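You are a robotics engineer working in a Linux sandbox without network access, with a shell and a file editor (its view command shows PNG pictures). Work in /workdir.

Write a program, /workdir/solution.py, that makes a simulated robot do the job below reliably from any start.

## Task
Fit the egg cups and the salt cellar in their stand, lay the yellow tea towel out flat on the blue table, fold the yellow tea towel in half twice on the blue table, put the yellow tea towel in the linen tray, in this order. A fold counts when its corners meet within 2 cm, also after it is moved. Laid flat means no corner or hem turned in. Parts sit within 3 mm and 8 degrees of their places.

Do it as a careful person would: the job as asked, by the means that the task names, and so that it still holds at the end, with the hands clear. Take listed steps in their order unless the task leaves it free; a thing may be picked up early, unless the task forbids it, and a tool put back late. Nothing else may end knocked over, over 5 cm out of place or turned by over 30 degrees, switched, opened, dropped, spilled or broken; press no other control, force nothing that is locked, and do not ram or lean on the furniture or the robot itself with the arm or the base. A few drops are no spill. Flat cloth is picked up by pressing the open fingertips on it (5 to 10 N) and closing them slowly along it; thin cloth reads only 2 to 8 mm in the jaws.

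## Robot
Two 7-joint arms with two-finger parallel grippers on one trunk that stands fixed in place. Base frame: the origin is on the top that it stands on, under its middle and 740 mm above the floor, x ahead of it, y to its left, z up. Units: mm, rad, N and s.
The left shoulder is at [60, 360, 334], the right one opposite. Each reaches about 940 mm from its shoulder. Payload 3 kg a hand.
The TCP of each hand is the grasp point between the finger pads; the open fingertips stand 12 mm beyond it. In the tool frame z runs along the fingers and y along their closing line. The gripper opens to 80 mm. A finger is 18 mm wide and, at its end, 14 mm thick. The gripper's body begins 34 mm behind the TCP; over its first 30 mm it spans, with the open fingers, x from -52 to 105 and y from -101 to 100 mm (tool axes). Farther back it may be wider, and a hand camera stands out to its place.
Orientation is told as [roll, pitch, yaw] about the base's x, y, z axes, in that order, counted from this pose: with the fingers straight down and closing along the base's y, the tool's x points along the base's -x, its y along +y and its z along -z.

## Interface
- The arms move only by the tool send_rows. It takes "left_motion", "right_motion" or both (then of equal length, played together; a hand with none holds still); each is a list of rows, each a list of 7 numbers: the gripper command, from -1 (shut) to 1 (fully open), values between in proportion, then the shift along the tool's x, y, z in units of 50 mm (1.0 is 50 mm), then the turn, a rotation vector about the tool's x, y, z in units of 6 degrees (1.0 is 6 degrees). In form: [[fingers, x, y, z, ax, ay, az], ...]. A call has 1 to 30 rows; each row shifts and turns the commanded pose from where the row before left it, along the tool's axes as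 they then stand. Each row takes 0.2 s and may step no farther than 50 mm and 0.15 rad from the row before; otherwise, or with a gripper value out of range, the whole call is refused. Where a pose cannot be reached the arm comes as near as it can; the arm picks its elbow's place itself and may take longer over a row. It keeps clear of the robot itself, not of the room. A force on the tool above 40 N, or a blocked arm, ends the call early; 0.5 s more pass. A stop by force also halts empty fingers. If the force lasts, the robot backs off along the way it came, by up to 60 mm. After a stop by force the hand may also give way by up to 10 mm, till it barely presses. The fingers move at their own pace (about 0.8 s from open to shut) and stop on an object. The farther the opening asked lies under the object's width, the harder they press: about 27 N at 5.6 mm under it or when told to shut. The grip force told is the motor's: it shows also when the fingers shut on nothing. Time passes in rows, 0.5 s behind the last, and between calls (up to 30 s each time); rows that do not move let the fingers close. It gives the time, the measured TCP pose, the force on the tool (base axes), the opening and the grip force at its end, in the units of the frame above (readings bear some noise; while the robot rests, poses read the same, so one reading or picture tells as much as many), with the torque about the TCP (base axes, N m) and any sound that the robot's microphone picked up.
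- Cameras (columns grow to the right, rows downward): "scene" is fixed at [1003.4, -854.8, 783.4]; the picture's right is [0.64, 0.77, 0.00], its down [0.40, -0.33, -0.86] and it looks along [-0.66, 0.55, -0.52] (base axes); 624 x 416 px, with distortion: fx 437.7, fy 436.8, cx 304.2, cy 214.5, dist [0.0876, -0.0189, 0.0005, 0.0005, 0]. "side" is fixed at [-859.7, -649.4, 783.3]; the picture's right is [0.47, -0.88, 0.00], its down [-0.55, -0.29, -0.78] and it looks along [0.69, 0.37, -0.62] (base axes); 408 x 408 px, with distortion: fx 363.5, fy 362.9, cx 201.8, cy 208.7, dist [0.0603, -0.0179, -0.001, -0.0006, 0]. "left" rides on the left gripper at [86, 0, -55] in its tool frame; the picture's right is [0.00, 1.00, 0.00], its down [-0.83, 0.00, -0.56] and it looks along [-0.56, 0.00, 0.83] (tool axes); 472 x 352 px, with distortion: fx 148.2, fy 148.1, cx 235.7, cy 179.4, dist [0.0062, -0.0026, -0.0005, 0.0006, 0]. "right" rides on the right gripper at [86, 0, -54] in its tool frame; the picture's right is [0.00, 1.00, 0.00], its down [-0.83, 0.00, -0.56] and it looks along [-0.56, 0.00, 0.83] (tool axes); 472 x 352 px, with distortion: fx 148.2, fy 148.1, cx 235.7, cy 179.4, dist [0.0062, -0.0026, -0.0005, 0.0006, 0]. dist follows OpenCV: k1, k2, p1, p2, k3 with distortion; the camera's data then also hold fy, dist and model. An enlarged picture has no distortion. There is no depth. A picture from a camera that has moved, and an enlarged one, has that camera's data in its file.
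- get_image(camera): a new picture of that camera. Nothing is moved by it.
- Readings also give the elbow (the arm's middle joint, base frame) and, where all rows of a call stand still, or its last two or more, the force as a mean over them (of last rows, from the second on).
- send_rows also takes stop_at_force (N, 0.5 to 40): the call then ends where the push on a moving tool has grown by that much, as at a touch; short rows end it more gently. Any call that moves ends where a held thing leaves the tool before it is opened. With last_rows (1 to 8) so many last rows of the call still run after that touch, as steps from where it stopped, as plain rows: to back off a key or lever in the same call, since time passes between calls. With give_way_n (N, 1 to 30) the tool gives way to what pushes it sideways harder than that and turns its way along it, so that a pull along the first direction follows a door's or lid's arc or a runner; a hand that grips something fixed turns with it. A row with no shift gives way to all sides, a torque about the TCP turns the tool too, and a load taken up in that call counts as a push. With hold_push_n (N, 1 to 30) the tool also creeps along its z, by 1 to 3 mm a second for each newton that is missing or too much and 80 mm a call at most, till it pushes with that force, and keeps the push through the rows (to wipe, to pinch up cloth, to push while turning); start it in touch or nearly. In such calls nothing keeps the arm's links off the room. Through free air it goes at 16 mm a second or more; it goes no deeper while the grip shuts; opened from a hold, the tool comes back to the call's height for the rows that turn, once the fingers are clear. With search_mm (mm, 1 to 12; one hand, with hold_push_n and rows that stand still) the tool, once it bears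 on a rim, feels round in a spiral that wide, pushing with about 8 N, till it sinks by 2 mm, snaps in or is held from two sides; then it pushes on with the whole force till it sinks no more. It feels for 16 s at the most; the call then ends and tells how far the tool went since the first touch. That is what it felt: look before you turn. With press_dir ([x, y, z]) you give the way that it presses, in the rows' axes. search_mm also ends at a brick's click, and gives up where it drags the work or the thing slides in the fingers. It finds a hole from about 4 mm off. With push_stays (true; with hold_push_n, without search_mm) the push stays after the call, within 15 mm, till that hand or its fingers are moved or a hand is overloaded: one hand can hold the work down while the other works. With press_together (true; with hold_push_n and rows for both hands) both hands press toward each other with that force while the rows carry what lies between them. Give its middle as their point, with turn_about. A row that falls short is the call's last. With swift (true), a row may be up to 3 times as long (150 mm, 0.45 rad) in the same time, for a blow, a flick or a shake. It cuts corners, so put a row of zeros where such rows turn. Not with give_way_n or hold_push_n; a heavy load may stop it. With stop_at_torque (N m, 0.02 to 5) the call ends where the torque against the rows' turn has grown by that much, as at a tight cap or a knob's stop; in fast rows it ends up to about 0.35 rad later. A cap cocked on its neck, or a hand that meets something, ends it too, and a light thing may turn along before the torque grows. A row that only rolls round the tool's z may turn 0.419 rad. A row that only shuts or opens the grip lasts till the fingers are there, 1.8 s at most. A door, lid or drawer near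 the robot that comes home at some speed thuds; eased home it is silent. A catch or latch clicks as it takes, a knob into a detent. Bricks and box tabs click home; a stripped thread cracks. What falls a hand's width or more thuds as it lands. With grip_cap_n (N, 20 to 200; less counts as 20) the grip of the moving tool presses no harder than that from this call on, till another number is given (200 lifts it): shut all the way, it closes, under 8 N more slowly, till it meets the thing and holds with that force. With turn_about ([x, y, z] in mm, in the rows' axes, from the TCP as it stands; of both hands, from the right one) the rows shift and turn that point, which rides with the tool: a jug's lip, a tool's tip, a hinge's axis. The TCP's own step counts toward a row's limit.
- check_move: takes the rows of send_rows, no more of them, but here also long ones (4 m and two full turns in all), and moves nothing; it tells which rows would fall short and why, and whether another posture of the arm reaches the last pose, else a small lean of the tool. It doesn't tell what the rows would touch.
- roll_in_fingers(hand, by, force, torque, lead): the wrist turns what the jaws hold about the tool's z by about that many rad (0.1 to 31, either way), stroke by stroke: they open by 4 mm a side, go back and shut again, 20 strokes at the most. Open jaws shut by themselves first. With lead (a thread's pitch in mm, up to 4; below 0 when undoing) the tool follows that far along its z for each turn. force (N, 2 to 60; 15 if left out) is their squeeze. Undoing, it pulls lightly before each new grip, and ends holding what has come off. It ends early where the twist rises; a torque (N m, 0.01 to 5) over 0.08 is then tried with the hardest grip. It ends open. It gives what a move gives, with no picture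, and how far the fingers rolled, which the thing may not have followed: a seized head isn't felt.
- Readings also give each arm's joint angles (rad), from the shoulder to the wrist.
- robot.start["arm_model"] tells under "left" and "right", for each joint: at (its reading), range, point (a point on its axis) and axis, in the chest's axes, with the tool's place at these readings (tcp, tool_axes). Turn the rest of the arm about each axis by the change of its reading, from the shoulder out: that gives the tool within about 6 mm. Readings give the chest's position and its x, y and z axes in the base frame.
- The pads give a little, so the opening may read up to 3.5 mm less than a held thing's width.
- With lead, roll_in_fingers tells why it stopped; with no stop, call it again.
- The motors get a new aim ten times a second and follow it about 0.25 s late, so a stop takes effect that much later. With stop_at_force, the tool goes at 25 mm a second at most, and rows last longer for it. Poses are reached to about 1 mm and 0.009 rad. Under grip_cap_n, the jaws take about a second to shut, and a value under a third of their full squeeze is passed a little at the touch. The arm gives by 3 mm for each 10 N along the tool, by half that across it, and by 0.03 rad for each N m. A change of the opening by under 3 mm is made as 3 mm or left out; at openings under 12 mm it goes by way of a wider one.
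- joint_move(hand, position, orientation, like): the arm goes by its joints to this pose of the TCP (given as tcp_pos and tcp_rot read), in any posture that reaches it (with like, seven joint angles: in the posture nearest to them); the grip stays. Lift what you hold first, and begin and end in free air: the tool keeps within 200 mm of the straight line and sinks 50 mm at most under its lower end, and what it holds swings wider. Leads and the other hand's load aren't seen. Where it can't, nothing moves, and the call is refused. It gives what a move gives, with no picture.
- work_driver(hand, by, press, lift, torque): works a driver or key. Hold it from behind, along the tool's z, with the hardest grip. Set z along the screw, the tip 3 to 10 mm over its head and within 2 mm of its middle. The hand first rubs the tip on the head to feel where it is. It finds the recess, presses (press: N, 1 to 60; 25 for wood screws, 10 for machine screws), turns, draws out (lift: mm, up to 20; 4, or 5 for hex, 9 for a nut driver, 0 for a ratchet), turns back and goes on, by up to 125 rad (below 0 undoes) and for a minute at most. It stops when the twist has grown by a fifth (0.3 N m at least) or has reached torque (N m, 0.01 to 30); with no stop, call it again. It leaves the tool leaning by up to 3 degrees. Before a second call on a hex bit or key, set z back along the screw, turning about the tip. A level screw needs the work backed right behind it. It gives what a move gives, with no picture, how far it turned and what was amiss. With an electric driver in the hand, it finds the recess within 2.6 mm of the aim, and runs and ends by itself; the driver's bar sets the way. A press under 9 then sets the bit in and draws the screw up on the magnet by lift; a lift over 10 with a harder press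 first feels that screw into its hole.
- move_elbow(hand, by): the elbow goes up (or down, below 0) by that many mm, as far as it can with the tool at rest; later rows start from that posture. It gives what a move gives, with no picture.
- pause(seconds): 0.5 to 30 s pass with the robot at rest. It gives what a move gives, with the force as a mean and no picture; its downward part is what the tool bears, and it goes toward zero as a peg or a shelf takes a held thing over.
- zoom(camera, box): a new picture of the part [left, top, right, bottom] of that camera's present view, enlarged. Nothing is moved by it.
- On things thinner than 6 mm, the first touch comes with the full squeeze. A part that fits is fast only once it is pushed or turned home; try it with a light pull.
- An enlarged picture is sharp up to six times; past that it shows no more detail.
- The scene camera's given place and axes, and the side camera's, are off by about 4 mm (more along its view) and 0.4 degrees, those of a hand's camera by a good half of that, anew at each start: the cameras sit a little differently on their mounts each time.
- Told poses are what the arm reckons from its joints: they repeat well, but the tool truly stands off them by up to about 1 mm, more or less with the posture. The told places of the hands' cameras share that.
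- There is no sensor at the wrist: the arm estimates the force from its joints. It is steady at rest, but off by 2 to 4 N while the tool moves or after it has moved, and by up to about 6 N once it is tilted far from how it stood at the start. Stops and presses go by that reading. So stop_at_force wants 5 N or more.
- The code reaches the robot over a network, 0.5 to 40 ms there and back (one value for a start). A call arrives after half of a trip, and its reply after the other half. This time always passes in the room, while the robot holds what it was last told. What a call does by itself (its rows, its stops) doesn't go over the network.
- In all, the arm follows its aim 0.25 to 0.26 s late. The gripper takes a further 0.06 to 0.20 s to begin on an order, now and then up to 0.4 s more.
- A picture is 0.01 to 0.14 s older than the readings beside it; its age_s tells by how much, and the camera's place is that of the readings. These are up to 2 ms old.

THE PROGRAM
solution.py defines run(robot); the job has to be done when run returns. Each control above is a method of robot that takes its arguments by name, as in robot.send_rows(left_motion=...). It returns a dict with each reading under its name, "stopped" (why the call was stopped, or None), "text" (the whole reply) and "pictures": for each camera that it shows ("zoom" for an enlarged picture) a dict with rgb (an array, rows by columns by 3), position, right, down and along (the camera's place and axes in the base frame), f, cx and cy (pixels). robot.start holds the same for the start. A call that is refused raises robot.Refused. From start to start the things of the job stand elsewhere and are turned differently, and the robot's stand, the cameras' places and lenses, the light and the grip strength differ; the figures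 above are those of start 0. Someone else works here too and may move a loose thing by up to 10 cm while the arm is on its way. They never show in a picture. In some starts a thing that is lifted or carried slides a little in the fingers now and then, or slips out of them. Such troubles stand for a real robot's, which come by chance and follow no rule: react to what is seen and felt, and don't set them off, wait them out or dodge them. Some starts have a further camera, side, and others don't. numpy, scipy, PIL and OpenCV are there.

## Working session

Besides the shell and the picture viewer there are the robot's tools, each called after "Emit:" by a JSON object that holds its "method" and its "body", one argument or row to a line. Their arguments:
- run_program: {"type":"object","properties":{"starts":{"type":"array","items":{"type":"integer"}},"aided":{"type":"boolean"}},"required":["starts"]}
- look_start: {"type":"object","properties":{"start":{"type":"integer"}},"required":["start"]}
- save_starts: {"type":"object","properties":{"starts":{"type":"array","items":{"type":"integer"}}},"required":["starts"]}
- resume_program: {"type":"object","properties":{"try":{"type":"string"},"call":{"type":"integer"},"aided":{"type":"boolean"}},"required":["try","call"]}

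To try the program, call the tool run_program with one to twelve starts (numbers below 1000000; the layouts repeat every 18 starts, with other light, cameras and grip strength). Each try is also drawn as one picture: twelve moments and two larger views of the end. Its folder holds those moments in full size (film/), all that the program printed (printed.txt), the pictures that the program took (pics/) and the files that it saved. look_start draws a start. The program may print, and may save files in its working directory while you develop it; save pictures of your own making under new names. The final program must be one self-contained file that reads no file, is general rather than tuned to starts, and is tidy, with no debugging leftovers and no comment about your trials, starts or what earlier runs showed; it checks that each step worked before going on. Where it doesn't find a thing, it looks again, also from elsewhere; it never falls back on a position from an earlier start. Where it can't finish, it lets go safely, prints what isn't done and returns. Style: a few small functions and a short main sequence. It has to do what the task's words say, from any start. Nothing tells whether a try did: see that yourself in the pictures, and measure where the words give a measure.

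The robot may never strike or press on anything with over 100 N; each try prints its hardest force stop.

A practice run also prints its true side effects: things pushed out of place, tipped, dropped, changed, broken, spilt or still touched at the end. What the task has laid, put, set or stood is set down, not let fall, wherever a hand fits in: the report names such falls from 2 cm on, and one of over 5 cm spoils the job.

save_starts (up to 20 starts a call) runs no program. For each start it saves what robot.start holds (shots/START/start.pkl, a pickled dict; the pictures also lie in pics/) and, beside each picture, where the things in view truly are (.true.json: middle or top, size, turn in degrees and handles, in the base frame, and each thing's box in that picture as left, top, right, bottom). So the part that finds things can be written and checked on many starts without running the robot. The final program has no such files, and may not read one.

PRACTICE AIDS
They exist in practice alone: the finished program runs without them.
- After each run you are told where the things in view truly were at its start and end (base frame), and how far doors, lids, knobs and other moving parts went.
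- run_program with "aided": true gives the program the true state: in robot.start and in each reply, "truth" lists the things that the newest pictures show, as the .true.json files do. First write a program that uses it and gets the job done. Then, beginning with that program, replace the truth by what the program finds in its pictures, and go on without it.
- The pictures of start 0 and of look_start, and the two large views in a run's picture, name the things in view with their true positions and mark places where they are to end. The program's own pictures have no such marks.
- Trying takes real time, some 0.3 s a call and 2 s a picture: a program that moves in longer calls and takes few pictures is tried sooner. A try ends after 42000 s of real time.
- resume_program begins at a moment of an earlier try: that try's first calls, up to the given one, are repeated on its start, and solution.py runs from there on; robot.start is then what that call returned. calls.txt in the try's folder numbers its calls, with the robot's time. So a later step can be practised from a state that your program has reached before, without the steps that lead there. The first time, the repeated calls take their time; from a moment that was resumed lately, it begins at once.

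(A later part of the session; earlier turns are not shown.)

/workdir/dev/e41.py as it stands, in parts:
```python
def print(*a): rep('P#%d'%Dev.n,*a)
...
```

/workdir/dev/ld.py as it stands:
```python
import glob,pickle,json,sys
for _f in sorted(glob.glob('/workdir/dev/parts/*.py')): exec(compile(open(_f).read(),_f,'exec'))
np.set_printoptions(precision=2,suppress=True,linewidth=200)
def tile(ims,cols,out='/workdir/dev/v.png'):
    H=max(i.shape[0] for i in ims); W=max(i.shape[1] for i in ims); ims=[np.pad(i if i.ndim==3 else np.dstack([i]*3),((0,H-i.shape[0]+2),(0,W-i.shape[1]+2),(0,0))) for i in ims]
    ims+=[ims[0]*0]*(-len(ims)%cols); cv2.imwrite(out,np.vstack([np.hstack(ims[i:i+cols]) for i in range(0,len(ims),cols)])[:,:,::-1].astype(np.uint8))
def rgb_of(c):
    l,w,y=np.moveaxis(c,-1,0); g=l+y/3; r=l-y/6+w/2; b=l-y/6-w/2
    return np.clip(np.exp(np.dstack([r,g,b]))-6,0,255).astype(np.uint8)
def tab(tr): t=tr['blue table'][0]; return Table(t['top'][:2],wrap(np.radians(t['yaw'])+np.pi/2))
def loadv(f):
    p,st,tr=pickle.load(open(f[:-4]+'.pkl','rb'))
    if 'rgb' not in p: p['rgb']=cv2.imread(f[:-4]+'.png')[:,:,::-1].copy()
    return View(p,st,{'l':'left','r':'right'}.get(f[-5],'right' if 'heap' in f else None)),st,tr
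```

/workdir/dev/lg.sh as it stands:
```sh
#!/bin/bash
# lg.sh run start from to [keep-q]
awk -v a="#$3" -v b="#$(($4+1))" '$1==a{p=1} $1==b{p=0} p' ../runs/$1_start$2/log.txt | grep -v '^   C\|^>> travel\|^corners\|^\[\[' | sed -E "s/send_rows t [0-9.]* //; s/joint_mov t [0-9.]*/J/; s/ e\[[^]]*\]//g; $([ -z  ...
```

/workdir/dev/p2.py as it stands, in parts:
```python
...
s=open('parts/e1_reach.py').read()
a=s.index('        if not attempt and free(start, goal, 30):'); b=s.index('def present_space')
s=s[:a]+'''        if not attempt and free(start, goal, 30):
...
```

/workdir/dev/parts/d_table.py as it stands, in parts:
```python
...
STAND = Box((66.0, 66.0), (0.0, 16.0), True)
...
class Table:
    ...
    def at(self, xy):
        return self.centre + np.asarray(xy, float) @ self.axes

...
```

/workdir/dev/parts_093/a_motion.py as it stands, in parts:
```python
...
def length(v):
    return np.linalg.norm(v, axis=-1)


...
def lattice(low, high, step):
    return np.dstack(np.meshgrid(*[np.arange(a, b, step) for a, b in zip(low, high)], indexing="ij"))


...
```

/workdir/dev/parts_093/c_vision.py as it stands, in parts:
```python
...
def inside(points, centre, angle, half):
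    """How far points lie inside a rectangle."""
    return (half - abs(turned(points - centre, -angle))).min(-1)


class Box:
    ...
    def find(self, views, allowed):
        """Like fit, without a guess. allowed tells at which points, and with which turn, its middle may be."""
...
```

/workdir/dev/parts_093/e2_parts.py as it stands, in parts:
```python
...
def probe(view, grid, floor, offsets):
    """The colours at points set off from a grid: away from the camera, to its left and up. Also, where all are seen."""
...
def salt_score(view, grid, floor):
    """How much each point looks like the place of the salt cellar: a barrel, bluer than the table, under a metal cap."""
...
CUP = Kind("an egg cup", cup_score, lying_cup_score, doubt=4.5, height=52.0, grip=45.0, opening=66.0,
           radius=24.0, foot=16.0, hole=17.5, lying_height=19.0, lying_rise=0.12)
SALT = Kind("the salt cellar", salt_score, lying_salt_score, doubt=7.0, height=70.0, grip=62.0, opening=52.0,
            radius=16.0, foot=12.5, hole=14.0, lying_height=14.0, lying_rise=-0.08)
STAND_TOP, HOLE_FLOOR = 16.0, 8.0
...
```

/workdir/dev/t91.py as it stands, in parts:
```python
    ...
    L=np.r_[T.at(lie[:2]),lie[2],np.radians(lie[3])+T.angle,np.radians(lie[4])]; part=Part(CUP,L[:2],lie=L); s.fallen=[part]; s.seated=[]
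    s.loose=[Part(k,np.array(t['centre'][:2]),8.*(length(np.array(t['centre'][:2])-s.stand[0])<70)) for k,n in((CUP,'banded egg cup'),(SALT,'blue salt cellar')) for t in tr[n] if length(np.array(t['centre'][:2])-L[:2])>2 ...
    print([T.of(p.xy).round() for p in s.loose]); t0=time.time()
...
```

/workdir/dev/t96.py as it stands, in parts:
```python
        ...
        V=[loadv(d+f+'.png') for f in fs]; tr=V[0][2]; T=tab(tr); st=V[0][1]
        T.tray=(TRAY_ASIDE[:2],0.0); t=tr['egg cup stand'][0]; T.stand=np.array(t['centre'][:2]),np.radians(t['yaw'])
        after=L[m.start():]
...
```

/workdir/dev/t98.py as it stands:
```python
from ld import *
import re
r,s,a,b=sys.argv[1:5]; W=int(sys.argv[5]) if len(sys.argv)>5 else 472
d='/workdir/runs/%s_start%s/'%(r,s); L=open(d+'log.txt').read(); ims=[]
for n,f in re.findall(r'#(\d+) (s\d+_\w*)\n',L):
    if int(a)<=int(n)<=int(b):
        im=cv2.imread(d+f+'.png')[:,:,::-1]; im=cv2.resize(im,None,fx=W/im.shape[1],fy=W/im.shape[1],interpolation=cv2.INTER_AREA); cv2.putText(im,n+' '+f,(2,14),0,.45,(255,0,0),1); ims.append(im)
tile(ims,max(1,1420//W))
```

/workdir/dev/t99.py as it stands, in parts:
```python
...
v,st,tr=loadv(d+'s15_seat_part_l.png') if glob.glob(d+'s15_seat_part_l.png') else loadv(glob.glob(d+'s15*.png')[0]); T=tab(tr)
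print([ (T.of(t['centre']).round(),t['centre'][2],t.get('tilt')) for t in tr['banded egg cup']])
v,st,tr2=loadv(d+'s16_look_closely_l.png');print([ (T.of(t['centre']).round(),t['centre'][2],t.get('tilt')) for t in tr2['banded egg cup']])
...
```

View /workdir/dev/v.png

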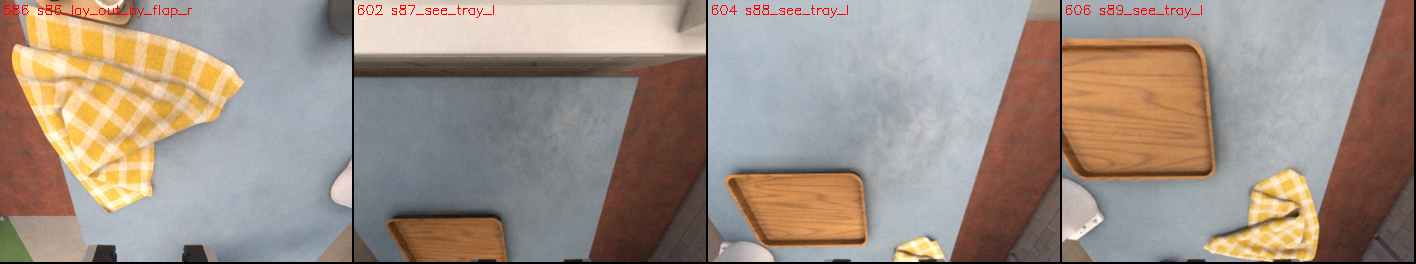

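```bash
cd /workdir/dev; ./lg.sh 094 257 520 567 "" 170 | grep -v '^>>'; python3 t98.py 094 257 500 560 236
```

```text
#520 s81_flatten_r
#521 l [45 302 130 -91 -0.2 0.0] F[1,-2,2] w40.0/0.1 r [37 -138 129 88 0.2 -0.3] F[-1,0,4] w40.0/0.1 
#522 l [46 303 100 -91 -0.2 0.0] F[0,-1,2] w49.9/0.0 r [37 -137 100 88 0.1 -0.3] F[-2,1,1] w49.9/0.1 
#523 l [46 302 42 -91 1.0 0.1] F[1,-2,3] w49.9/0.0 r [37 -137 41 88 1.3 -0.1] F[-1,0,0] w49.9/0.0 
#524 l [46 302 15 -91 1.0 0.2] F[1,-1,2] w49.9/0.1 r [37 -137 16 88 1.3 -0.1] F[-1,3,2] w49.9/0.1 
#525 l [46 302 15 -91 0.9 0.2] F[1,-1,3] w49.9/0.1 r [37 -137 14 88 1.2 -0.1] F[0,2,2] w49.9/0.0 
#526 l [46 303 14 -91 0.8 0.2] F[0,-1,9] w50.2/0.4 r [37 -137 13 88 1.3 -0.1] F[-1,-1,2] w49.9/0.2 
#527 l [46 303 14 -91 0.7 0.2] F[0,-1,7] w49.9/0.3 r [37 -137 13 88 1.3 -0.1] F[-1,-2,6] w49.9/0.0 
#528 l [46 303 14 -91 1.2 0.1] F[1,-1,1] w3.8/6.7 r [37 -137 14 88 1.6 -0.0] F[0,0,1] w2.6/39 stopped in row 7 (right hand): the force on the tool passed its limit at 56 
REP !56 N  #528 pinch_corners
#529 l [46 302 17 -91 1.2 0.1] F[1,-1,-1] w3.8/6.7 r [37 -138 15 88 1.6 -0.0] F[0,2,-1] w2.6/38 
#530 l [46 302 17 -91 1.2 0.1] F[1,-1,-1] w7.7/0.3 
#531 l [46 302 17 -91 1.2 0.1] F[1,-1,-1] w2.9/29 
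#532 l [46 303 56 -91 1.2 0.1] F[0,0,0] w2.9/29 r [37 -137 55 88 1.6 -0.0] F[-1,2,-3] w2.6/39 
REP pcor l2.9/29 r2.6/39
#533 l [46 302 89 -91 -0.2 -0.2] F[1,0,0] w2.9/29 r [37 -138 89 88 0.2 0.1] F[0,1,0] w2.6/38 
#534 l [200 314 229 -90 0.0 0.0] F[1,0,0] w2.9/30 r [200 -115 230 90 0.0 0.0] F[-2,0,-1] w2.6/38 
#535 l [199 315 389 -90 0.1 -0.0] F[2,0,0] w2.9/29 r [200 -115 389 90 0.1 -0.1] F[-1,1,0] w2.6/39 
#536 l [200 320 389 -90 0.1 -0.0] F[1,-1,1] w2.9/29 r [199 -119 389 90 0.1 0.0] F[0,1,1] w2.6/39 
#537 l [201 327 388 -90 0.1 -0.3] F[-1,-2,1] w2.9/29 r [199 -129 389 90 0.1 0.0] F[2,3,-1] w2.6/38 stopped in row 2 (right hand): the force on the tool changed by as much
REP span 457
#538 l [398 326 31 -89 11 5.8] F[0,-1,2] w2.9/29 r [399 -121 31 90 -0.1 0.2] F[-2,1,2] w2.6/39 
#539 l [399 321 31 -90 11 5.4] F[1,-1,2] w2.9/30 r [399 -121 31 90 -0.1 0.1] F[-3,1,1] w2.6/39 
#540 l [399 321 31 -90 11 5.4] F[1,-1,2] w29.8/0.0 r [399 -121 31 90 -0.1 0.1] F[-2,-1,1] w30.4/0.0 
#541 l [399 321 62 -90 11 5.4] F[2,0,1] w29.8/0.0 r [399 -121 61 90 -0.1 0.2] F[-1,1,0] w30.4/0.0 
REP out
#542 l [399 322 129 -90 0.2 23] F[2,1,2] w29.8/0.0 r [400 -122 129 90 -0.1 0.1] F[0,2,0] w30.4/0.0 
#543 r [190 -114 299 89 0.0 0.1] F[0,1,-1] w30.4/0.0 
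#544 J l [190 315 299 -90 0.1 0.2] F[2,-2,1] w29.8/0.0 
#545 l [189 314 299 -90 0.0 0.1] F[2,-2,1] w29.8/0.0 r [190 -114 299 90 -0.2 0.0] F[0,1,-1] w30.4/0.0 
#546 s82_flatten_l
#547 s83_flatten_r
REP F#547 z[6,-83,-48,1] off[5,45,33,2] tip[5,5,6,1] m3 
#548 l [180 331 100 -89 -0.1 -0.1] F[1,0,2] w0.0/30 r [144 -72 100 90 -0.1 -0.1] F[0,1,2] w0.0/27 
#549 l [180 331 23 -89 -0.2 -0.1] F[1,-1,0] w0.0/30 r [144 -72 22 90 -0.2 0.0] F[-2,0,1] w0.0/27 
#550 l [19 364 19 -89 -0.1 -0.1] F[1,-2,0] w0.0/30 r [23 -103 18 89 -0.1 0.0] F[-1,0,0] w0.0/27 
#551 l [19 364 53 -89 -0.2 -0.1] F[1,0,0] w0.0/29 r [23 -104 53 89 -0.2 0.1] F[0,2,0] w0.0/27 
#552 l [19 364 129 -89 -0.2 -0.1] F[2,0,-1] w40.0/0.0 r [23 -104 130 89 -0.2 0.1] F[0,1,0] w40.0/0.0 
REP in
#553 l [190 314 299 -89 -0.2 -0.1] F[1,0,2] w40.0/0.1 r [190 -113 299 90 -0.2 0.1] F[-2,2,0] w40.0/0.1 
#554 J l [190 315 299 -89 -0.2 -0.1] F[0,-1,1] w40.0/0.1 
#555 s84_flatten_l
#556 s85_flatten_r
REP F#556 z[6,22,3,1] off[5,58,3,2] tip[4,8,5,3] m32 
REP DIAG l
#557 l [353 417 130 -91 0.5 18] F[2,1,2] w40.0/0.1 
#558 l [353 418 101 -91 0.6 19] F[2,-1,3] w49.9/0.0 
#559 l [354 418 45 -91 -0.4 31] F[2,1,3] w49.9/0.0 
#560 l [354 418 19 -91 -0.4 31] F[2,1,5] w49.9/0.1 
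#561 l [354 418 19 -91 -0.5 31] F[1,2,8] w50.2/0.9 
#562 l [354 418 19 -91 -0.5 31] F[0,2,8] w50.2/0.2 
#563 l [355 417 19 -91 0.4 31] F[4,1,8] w3.8/39 
#564 l [354 417 19 -91 0.3 31] F[2,0,4] w3.8/39 
#565 l [354 418 58 -91 -0.0 31] F[1,0,-1] w3.8/38 
REP pcor l3.8/38
#566 l [309 363 88 -91 -0.4 31] F[3,0,0] w3.8/39 
#567 r [33 -93 129 89 -0.1 -0.2] F[0,0,2] w40.0/0.0 
```

View /workdir/dev/v.png

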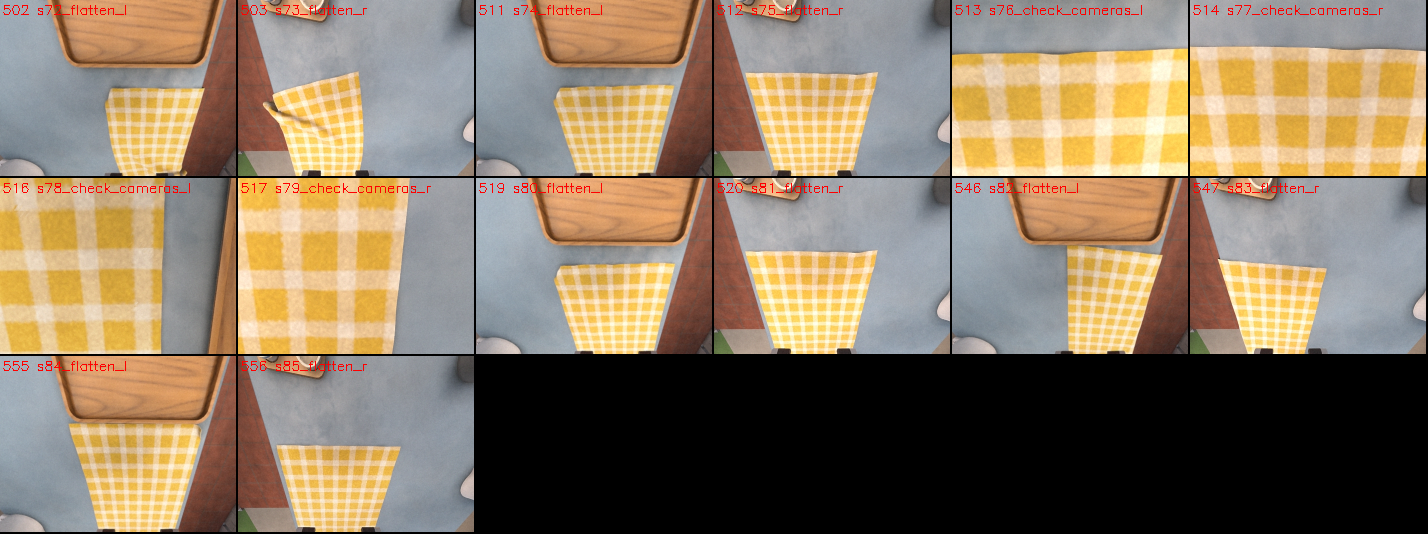

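```bash
cd /workdir/dev; cat > t101.py <<'E'
from ld import *
import re
A={True:[],False:[]}; ims=[]
for d in sorted(glob.glob('/workdir/runs/09[0-4]_start*/')+glob.glob('/workdir/runs/08[3-9]_start*/')):
    try: L=open(d+'log.txt').read()
    except: continue
    for seg in L.split('>> survey_parts')[1:]:
        seg=seg[:seg.find('REP survey')]
        fs=re.findall(r'#\d+ (s\d+_survey_parts_[lr])\n',seg)
        if not fs: continue
        V=[loadv(d+f+'.png') for f in fs]; tr=V[-1][2]
        t=tr['egg cup stand'][0]; c=np.array(t['centre'][:2]); s=tr['blue salt cellar'][0]
        ncup=sum(length(np.array(u['centre'][:2])-c)<65 for u in tr['banded egg cup'])
        isin=bool(length(np.array(s['centre'][:2])-c)<5 and s['tilt']<10)
        g=lattice(c-8,c+8.1,1.0)
        sc=[np.nanmax(np.r_[-9,salt_score(v[0],g,HOLE_FLOOR).ravel()]) for v in V]
        def cap(v):
            col,seen=probe(v,g,HOLE_FLOOR,[(-12,0,51),(-13,0,45),(-10,6,50),(-10,-6,50),(-9,0,62),(0,0,69)]); return np.where(seen,col[...,1].mean(-1),9).min()-np.percentile(v.colour[...,1],20)
        A[isin].append((d[14:17]+d[-4:-1],ncup,round(max(sc),2),round(min(cap(v[0]) for v in V),2)))
for k in A:
    print(k,len(A[k])); print(sorted(float(a[2]) for a in A[k])); print(sorted(round(float(a[3]),2) for a in A[k]))
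print([a for a in A[False] if a[1]>2])
E
python3 t101.py | sed 's/np.float[0-9]*//g'
```

```text
True 52
[-0.25999999046325684, 0.09000000357627869, 0.2800000011920929, 0.28999999165534973, 0.28999999165534973, 0.36000001430511475, 0.4399999976158142, 0.4699999988079071, 0.4699999988079071, 0.4699999988079071, 0.49000000953674316, 0.5, 0.5, 0.5199999809265137, 0.5299999713897705, 0.550000011920929, 0.550000011920929, 0.5699999928474426, 0.5699999928474426, 0.5699999928474426, 0.6000000238418579, 0.6200000047683716, 0.6299999952316284, 0.6299999952316284, 0.6299999952316284, 0.6399999856948853, 0.6600000262260437, 0.6600000262260437, 0.6600000262260437, 0.6800000071525574, 0.6899999976158142, 0.699999988079071, 0.699999988079071, 0.699999988079071, 0.7200000286102295, 0.7300000190734863, 0.7400000095367432, 0.7400000095367432, 0.7400000095367432, 0.75, 0.75, 0.75, 0.7599999904632568, 0.7599999904632568, 0.7699999809265137, 0.7699999809265137, 0.7699999809265137, 0.800000011920929, 0.800000011920929, 0.8199999928474426, 0.8299999833106995, 0.8500000238418579]
[-0.21, -0.2, -0.19, -0.18, -0.18, -0.09, -0.09, -0.06, -0.06, -0.05, -0.04, -0.04, -0.02, -0.01, 0.03, 0.03, 0.03, 0.05, 0.05, 0.05, 0.05, 0.06, 0.06, 0.06, 0.07, 0.07, 0.07, 0.08, 0.08, 0.08, 0.08, 0.09, 0.09, 0.09, 0.09, 0.1, 0.1, 0.1, 0.11, 0.13, 0.13, 0.13, 0.14, 0.15, 0.15, 0.16, 0.16, 0.18, 0.18, 0.19, 0.22, 0.26]
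False 118
[-0.7599999904632568, -0.7599999904632568, -0.7599999904632568, -0.7599999904632568, -0.7599999904632568, -0.75, -0.75, -0.75, -0.75, -0.75, -0.75, -0.7400000095367432, -0.7400000095367432, -0.7400000095367432, -0.7400000095367432, -0.7400000095367432, -0.7400000095367432, -0.7400000095367432, -0.7300000190734863, -0.7300000190734863, -0.7300000190734863, -0.7300000190734863, -0.7300000190734863, -0.7300000190734863, -0.7300000190734863, -0.7300000190734863, -0.7300000190734863, -0.7300000190734863, -0.7300000190734863, -0.7300000190734863, -0.7300000190734863, -0.7300000190734863, -0.7200000286102295, -0.7200000286102295, -0.7200000286102295, -0.7200000286102295, -0.7200000286102295, -0.7200000286102295, -0.7200000286102295, -0.7200000286102295, -0.7200000286102295, -0.7200000286102295, -0.7200000286102295, -0.7200000286102295, -0.7099999785423279, -0.7099999785423279, -0.7099999785423279, -0.7099999785423279, -0.699999988079071, -0.699999988079071, -0.699999988079071, -0.699999988079071, -0.699999988079071, -0.699999988079071, -0.699999988079071, -0.699999988079071, -0.699999988079071, -0.6899999976158142, -0.6899999976158142, -0.6899999976158142, -0.6899999976158142, -0.6899999976158142, -0.6899999976158142, -0.6899999976158142, -0.6800000071525574, -0.6800000071525574, -0.6800000071525574, -0.6800000071525574, -0.6700000166893005, -0.6700000166893005, -0.6700000166893005, -0.6700000166893005, -0.6700000166893005, -0.6700000166893005, -0.6600000262260437, -0.6600000262260437, -0.6600000262260437, -0.6499999761581421, -0.6499999761581421, -0.6499999761581421, -0.6499999761581421, -0.6399999856948853, -0.6399999856948853, -0.6299999952316284, -0.6299999952316284, -0.6299999952316284, -0.6299999952316284, -0.6200000047683716, -0.6200000047683716, -0.6100000143051147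, -0.6100000143051147, -0.6100000143051147, -0.6000000238418579, -0.6000000238418579, -0.6000000238418579, -0.5899999737739563, -0.5799999833106995, -0.5799999833106995, -0.5799999833106995, -0.5699999928474426, -0.550000011920929, -0.5400000214576721, -0.5299999713897705, -0.5199999809265137, -0.44999998807907104, -0.4399999976158142, -0.4300000071525574, -0.38999998569488525, -0.38999998569488525, -0.3700000047683716, -0.36000001430511475, -0.30000001192092896, -0.25, 0.18000000715255737, 0.18000000715255737, 0.38999998569488525, 0.5699999928474426, 0.7099999785423279]
[-0.11, 0.04, 0.06, 0.06, 0.07, 0.09, 0.09, 0.1, 0.21, 0.21, 0.22, 0.25, 0.25, 0.27, 0.28, 0.28, 0.43, 0.47, 0.47, 0.48, 0.48, 0.48, 0.48, 0.49, 0.49, 0.5, 0.5, 0.5, 0.56, 0.56, 0.57, 0.57, 0.59, 0.59, 0.59, 0.59, 0.59, 0.59, 0.59, 0.59, 0.59, 0.59, 0.59, 0.59, 0.59, 0.6, 0.6, 0.6, 0.6, 0.6, 0.6, 0.6, 0.6, 0.6, 0.61, 0.61, 0.61, 0.61, 0.61, 0.61, 0.61, 0.61, 0.61, 0.62, 0.62, 0.62, 0.62, 0.62, 0.62, 0.63, 0.63, 0.63, 0.63, 0.63, 0.64, 0.64, 0.64, 0.64, 0.64, 0.64, 0.65, 0.65, 0.65, 0.65, 0.66, 0.66, 0.66, 0.66, 0.66, 0.66, 0.66, 0.66, 0.66, 0.66, 0.66, 0.66, 0.66, 0.67, 0.67, 0.67, 0.68, 0.68, 0.68, 0.68, 0.68, 0.68, 0.68, 0.69, 0.69, 0.69, 0.69, 0.69, 0.69, 0.69, 0.7, 0.7, 0.71, 0.71]
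[('087202', np.int64(4), (0.57), (-0.11)), ('087202', np.int64(4), (-0.64), (0.22)), ('087202', np.int64(4), (-0.66), (0.21)), ('087202', np.int64(4), (0.18), (0.06)), ('087202', np.int64(4), (0.39), (0.09)), ('087202', np.int64(4), (0.18), (0.1)), ('087212', np.int64(4), (-0.72), (0.6)), ('087212', np.int64(4), (-0.7), (0.59)), ('087212', np.int64(4), (-0.73), (0.6)), ('087212', np.int64(4), (-0.67), (0.59)), ('087212', np.int64(4), (-0.67), (0.59)), ('087212', np.int64(4), (-0.65), (0.6)), ('087217', np.int64(4), (-0.73), (0.62)), ('088212', np.int64(4), (-0.58), (0.43)), ('088215', np.int64(3), (-0.73), (0.68)), ('088218', np.int64(3), (-0.71), (0.28)), ('088235', np.int64(4), (-0.76), (0.63)), ('094192', np.int64(4), (-0.76), (0.62)), ('094234', np.int64(3), (-0.74), (0.59)), ('094234', np.int64(4), (-0.76), (0.59)), ('094240', np.int64(3), (-0.75), (0.49)), ('094240', np.int64(3), (-0.73), (0.66)), ('094240', np.int64(3), (-0.74), (0.66)), ('094240', np.int64(3), (-0.74), (0.61)), ('094240', np.int64(3), (-0.74), (0.61)), ('094240', np.int64(3), (-0.73), (0.28)), ('094240', np.int64(3), (-0.73), (0.25)), ('094240', np.int64(3), (-0.75), (0.25)), ('094240', np.int64(3), (-0.75), (0.27)), ('094257', np.int64(3), (0.71), (0.21))]
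```

```bash
cd /workdir/dev; cat > t102.py <<'E'
from ld import *
import re
for d in sorted(glob.glob('/workdir/runs/0[6-9][0-9]_start*/')):
    try: L=open(d+'log.txt').read()
    except: continue
    for seg in L.split('>> pick_up_fallen')[1:]:
        m=re.search(r'REP lie (\w+) (\[[^]]*\]) ([\d.]+) .* rise (\S+)',seg)
        if not m: continue
        fs=re.findall(r'#\d+ (s\d+_pick_up_fallen_[lr])\n',seg[:m.start()])
        if len(fs)!=2: continue
        try: V=[loadv(d+f+'.png') for f in fs]
        except Exception: continue
        T=tab(V[0][2]); xy=T.at(eval(m.group(2))); K=CUP if m.group(1)=='cup' else SALT
        t=V[0][2]['egg cup stand'][0]; st=np.array(t['centre'][:2]),np.radians(t['yaw'])
        g=lattice(xy-45,xy+46,1.5); f=CUP.find([v[0] for v in V],g,HOLE_FLOOR*(inside(g,*st,STAND.half)>0)[...,None])
        print(d[14:17],d[-4:-1],m.group(1),m.group(3),m.group(4),[int(length(p-xy)) for p in f],end='; ')
E
python3 t102.py
```

```text
077 180 cup 0.75 -2/7 []; 077 180 cup 0.44 -20/90 []; 077 180 cup 0.75 -41/90 []; 077 180 cup 0.83 3/7 []; 077 183 cup 0.89 13/7 []; 077 183 lar 0.49 -84/90 []; 077 186 cup 0.87 16/7 []; 077 188 cup 0.85 16/22 []; 077 189 cup 0.84 12/7 []; 077 190 cup 0.18 36/90 []; 077 190 cup 0.21 17/90 []; 077 190 cup 0.43 0/90 [7, 7]; 079 192 cup 0.90 22/7 []; 079 192 cup 0.83 17/7 []; 079 192 cup 0.87 9/7 []; 079 192 cup 0.87 9/7 []; 079 192 lar 0.40 34/90 []; 087 204 cup 0.25 25/7 []; 087 204 cup 0.25 18/7 []; 087 204 cup 0.25 21/7 []; 087 204 cup 0.25 22/7 []; 087 204 cup 0.25 25/7 []; 087 212 lar 0.81 -6/-5 []; 088 216 cup 0.80 1/-7 []; 088 216 cup 0.84 0/7 []; 088 216 cup 0.70 0/7 []; 088 216 cup 0.81 -2/-7 []; 088 216 cup 0.80 -2/-7 []; 088 227 cup 0.89 13/7 []; 088 227 cup 0.86 12/7 []; 088 227 cup 0.87 16/7 []; 088 235 cup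 0.61 -45/74 [5]; 088 235 cup 0.51 -60/74 [3, 3]; 088 235 cup 0.78 13/7 []; 088 235 cup 0.55 -23/74 [4]; 088 235 cup 0.53 0/74 [5]; 088 235 cup 0.54 12/74 [7]; 093 240 cup 0.81 16/7 []; 093 240 cup 0.80 17/7 []; 093 240 cup 0.80 18/7 []; 093 240 cup 0.79 17/7 []; 093 240 cup 0.92 1/7 []; 093 240 cup 0.91 7/7 []; 093 250 cup 0.72 7/7 []; 093 250 cup 0.75 9/7 []; 093 250 cup 0.76 9/7 []; 093 250 cup 0.76 10/7 []; 093 253 cup 0.85 9/7 []; 093 253 cup 0.82 0/7 []; 094 234 cup 0.54 22/90 [25, 24]; 094 234 cup 0.33 33/90 []; 094 234 cup 0.35 12/90 []; 094 240 cup 0.89 14/7 []; 094 240 cup 0.84 13/7 []; 094 240 cup 0.79 0/7 []; 094 240 cup 0.83 12/7 []; 094 257 cup 0.95 23/20 []; 094 257 cup 0.76 0/7 []; 094 257 cup 0.76 11/7 []; 094 257 cup 0.78 9/7 []; 
```

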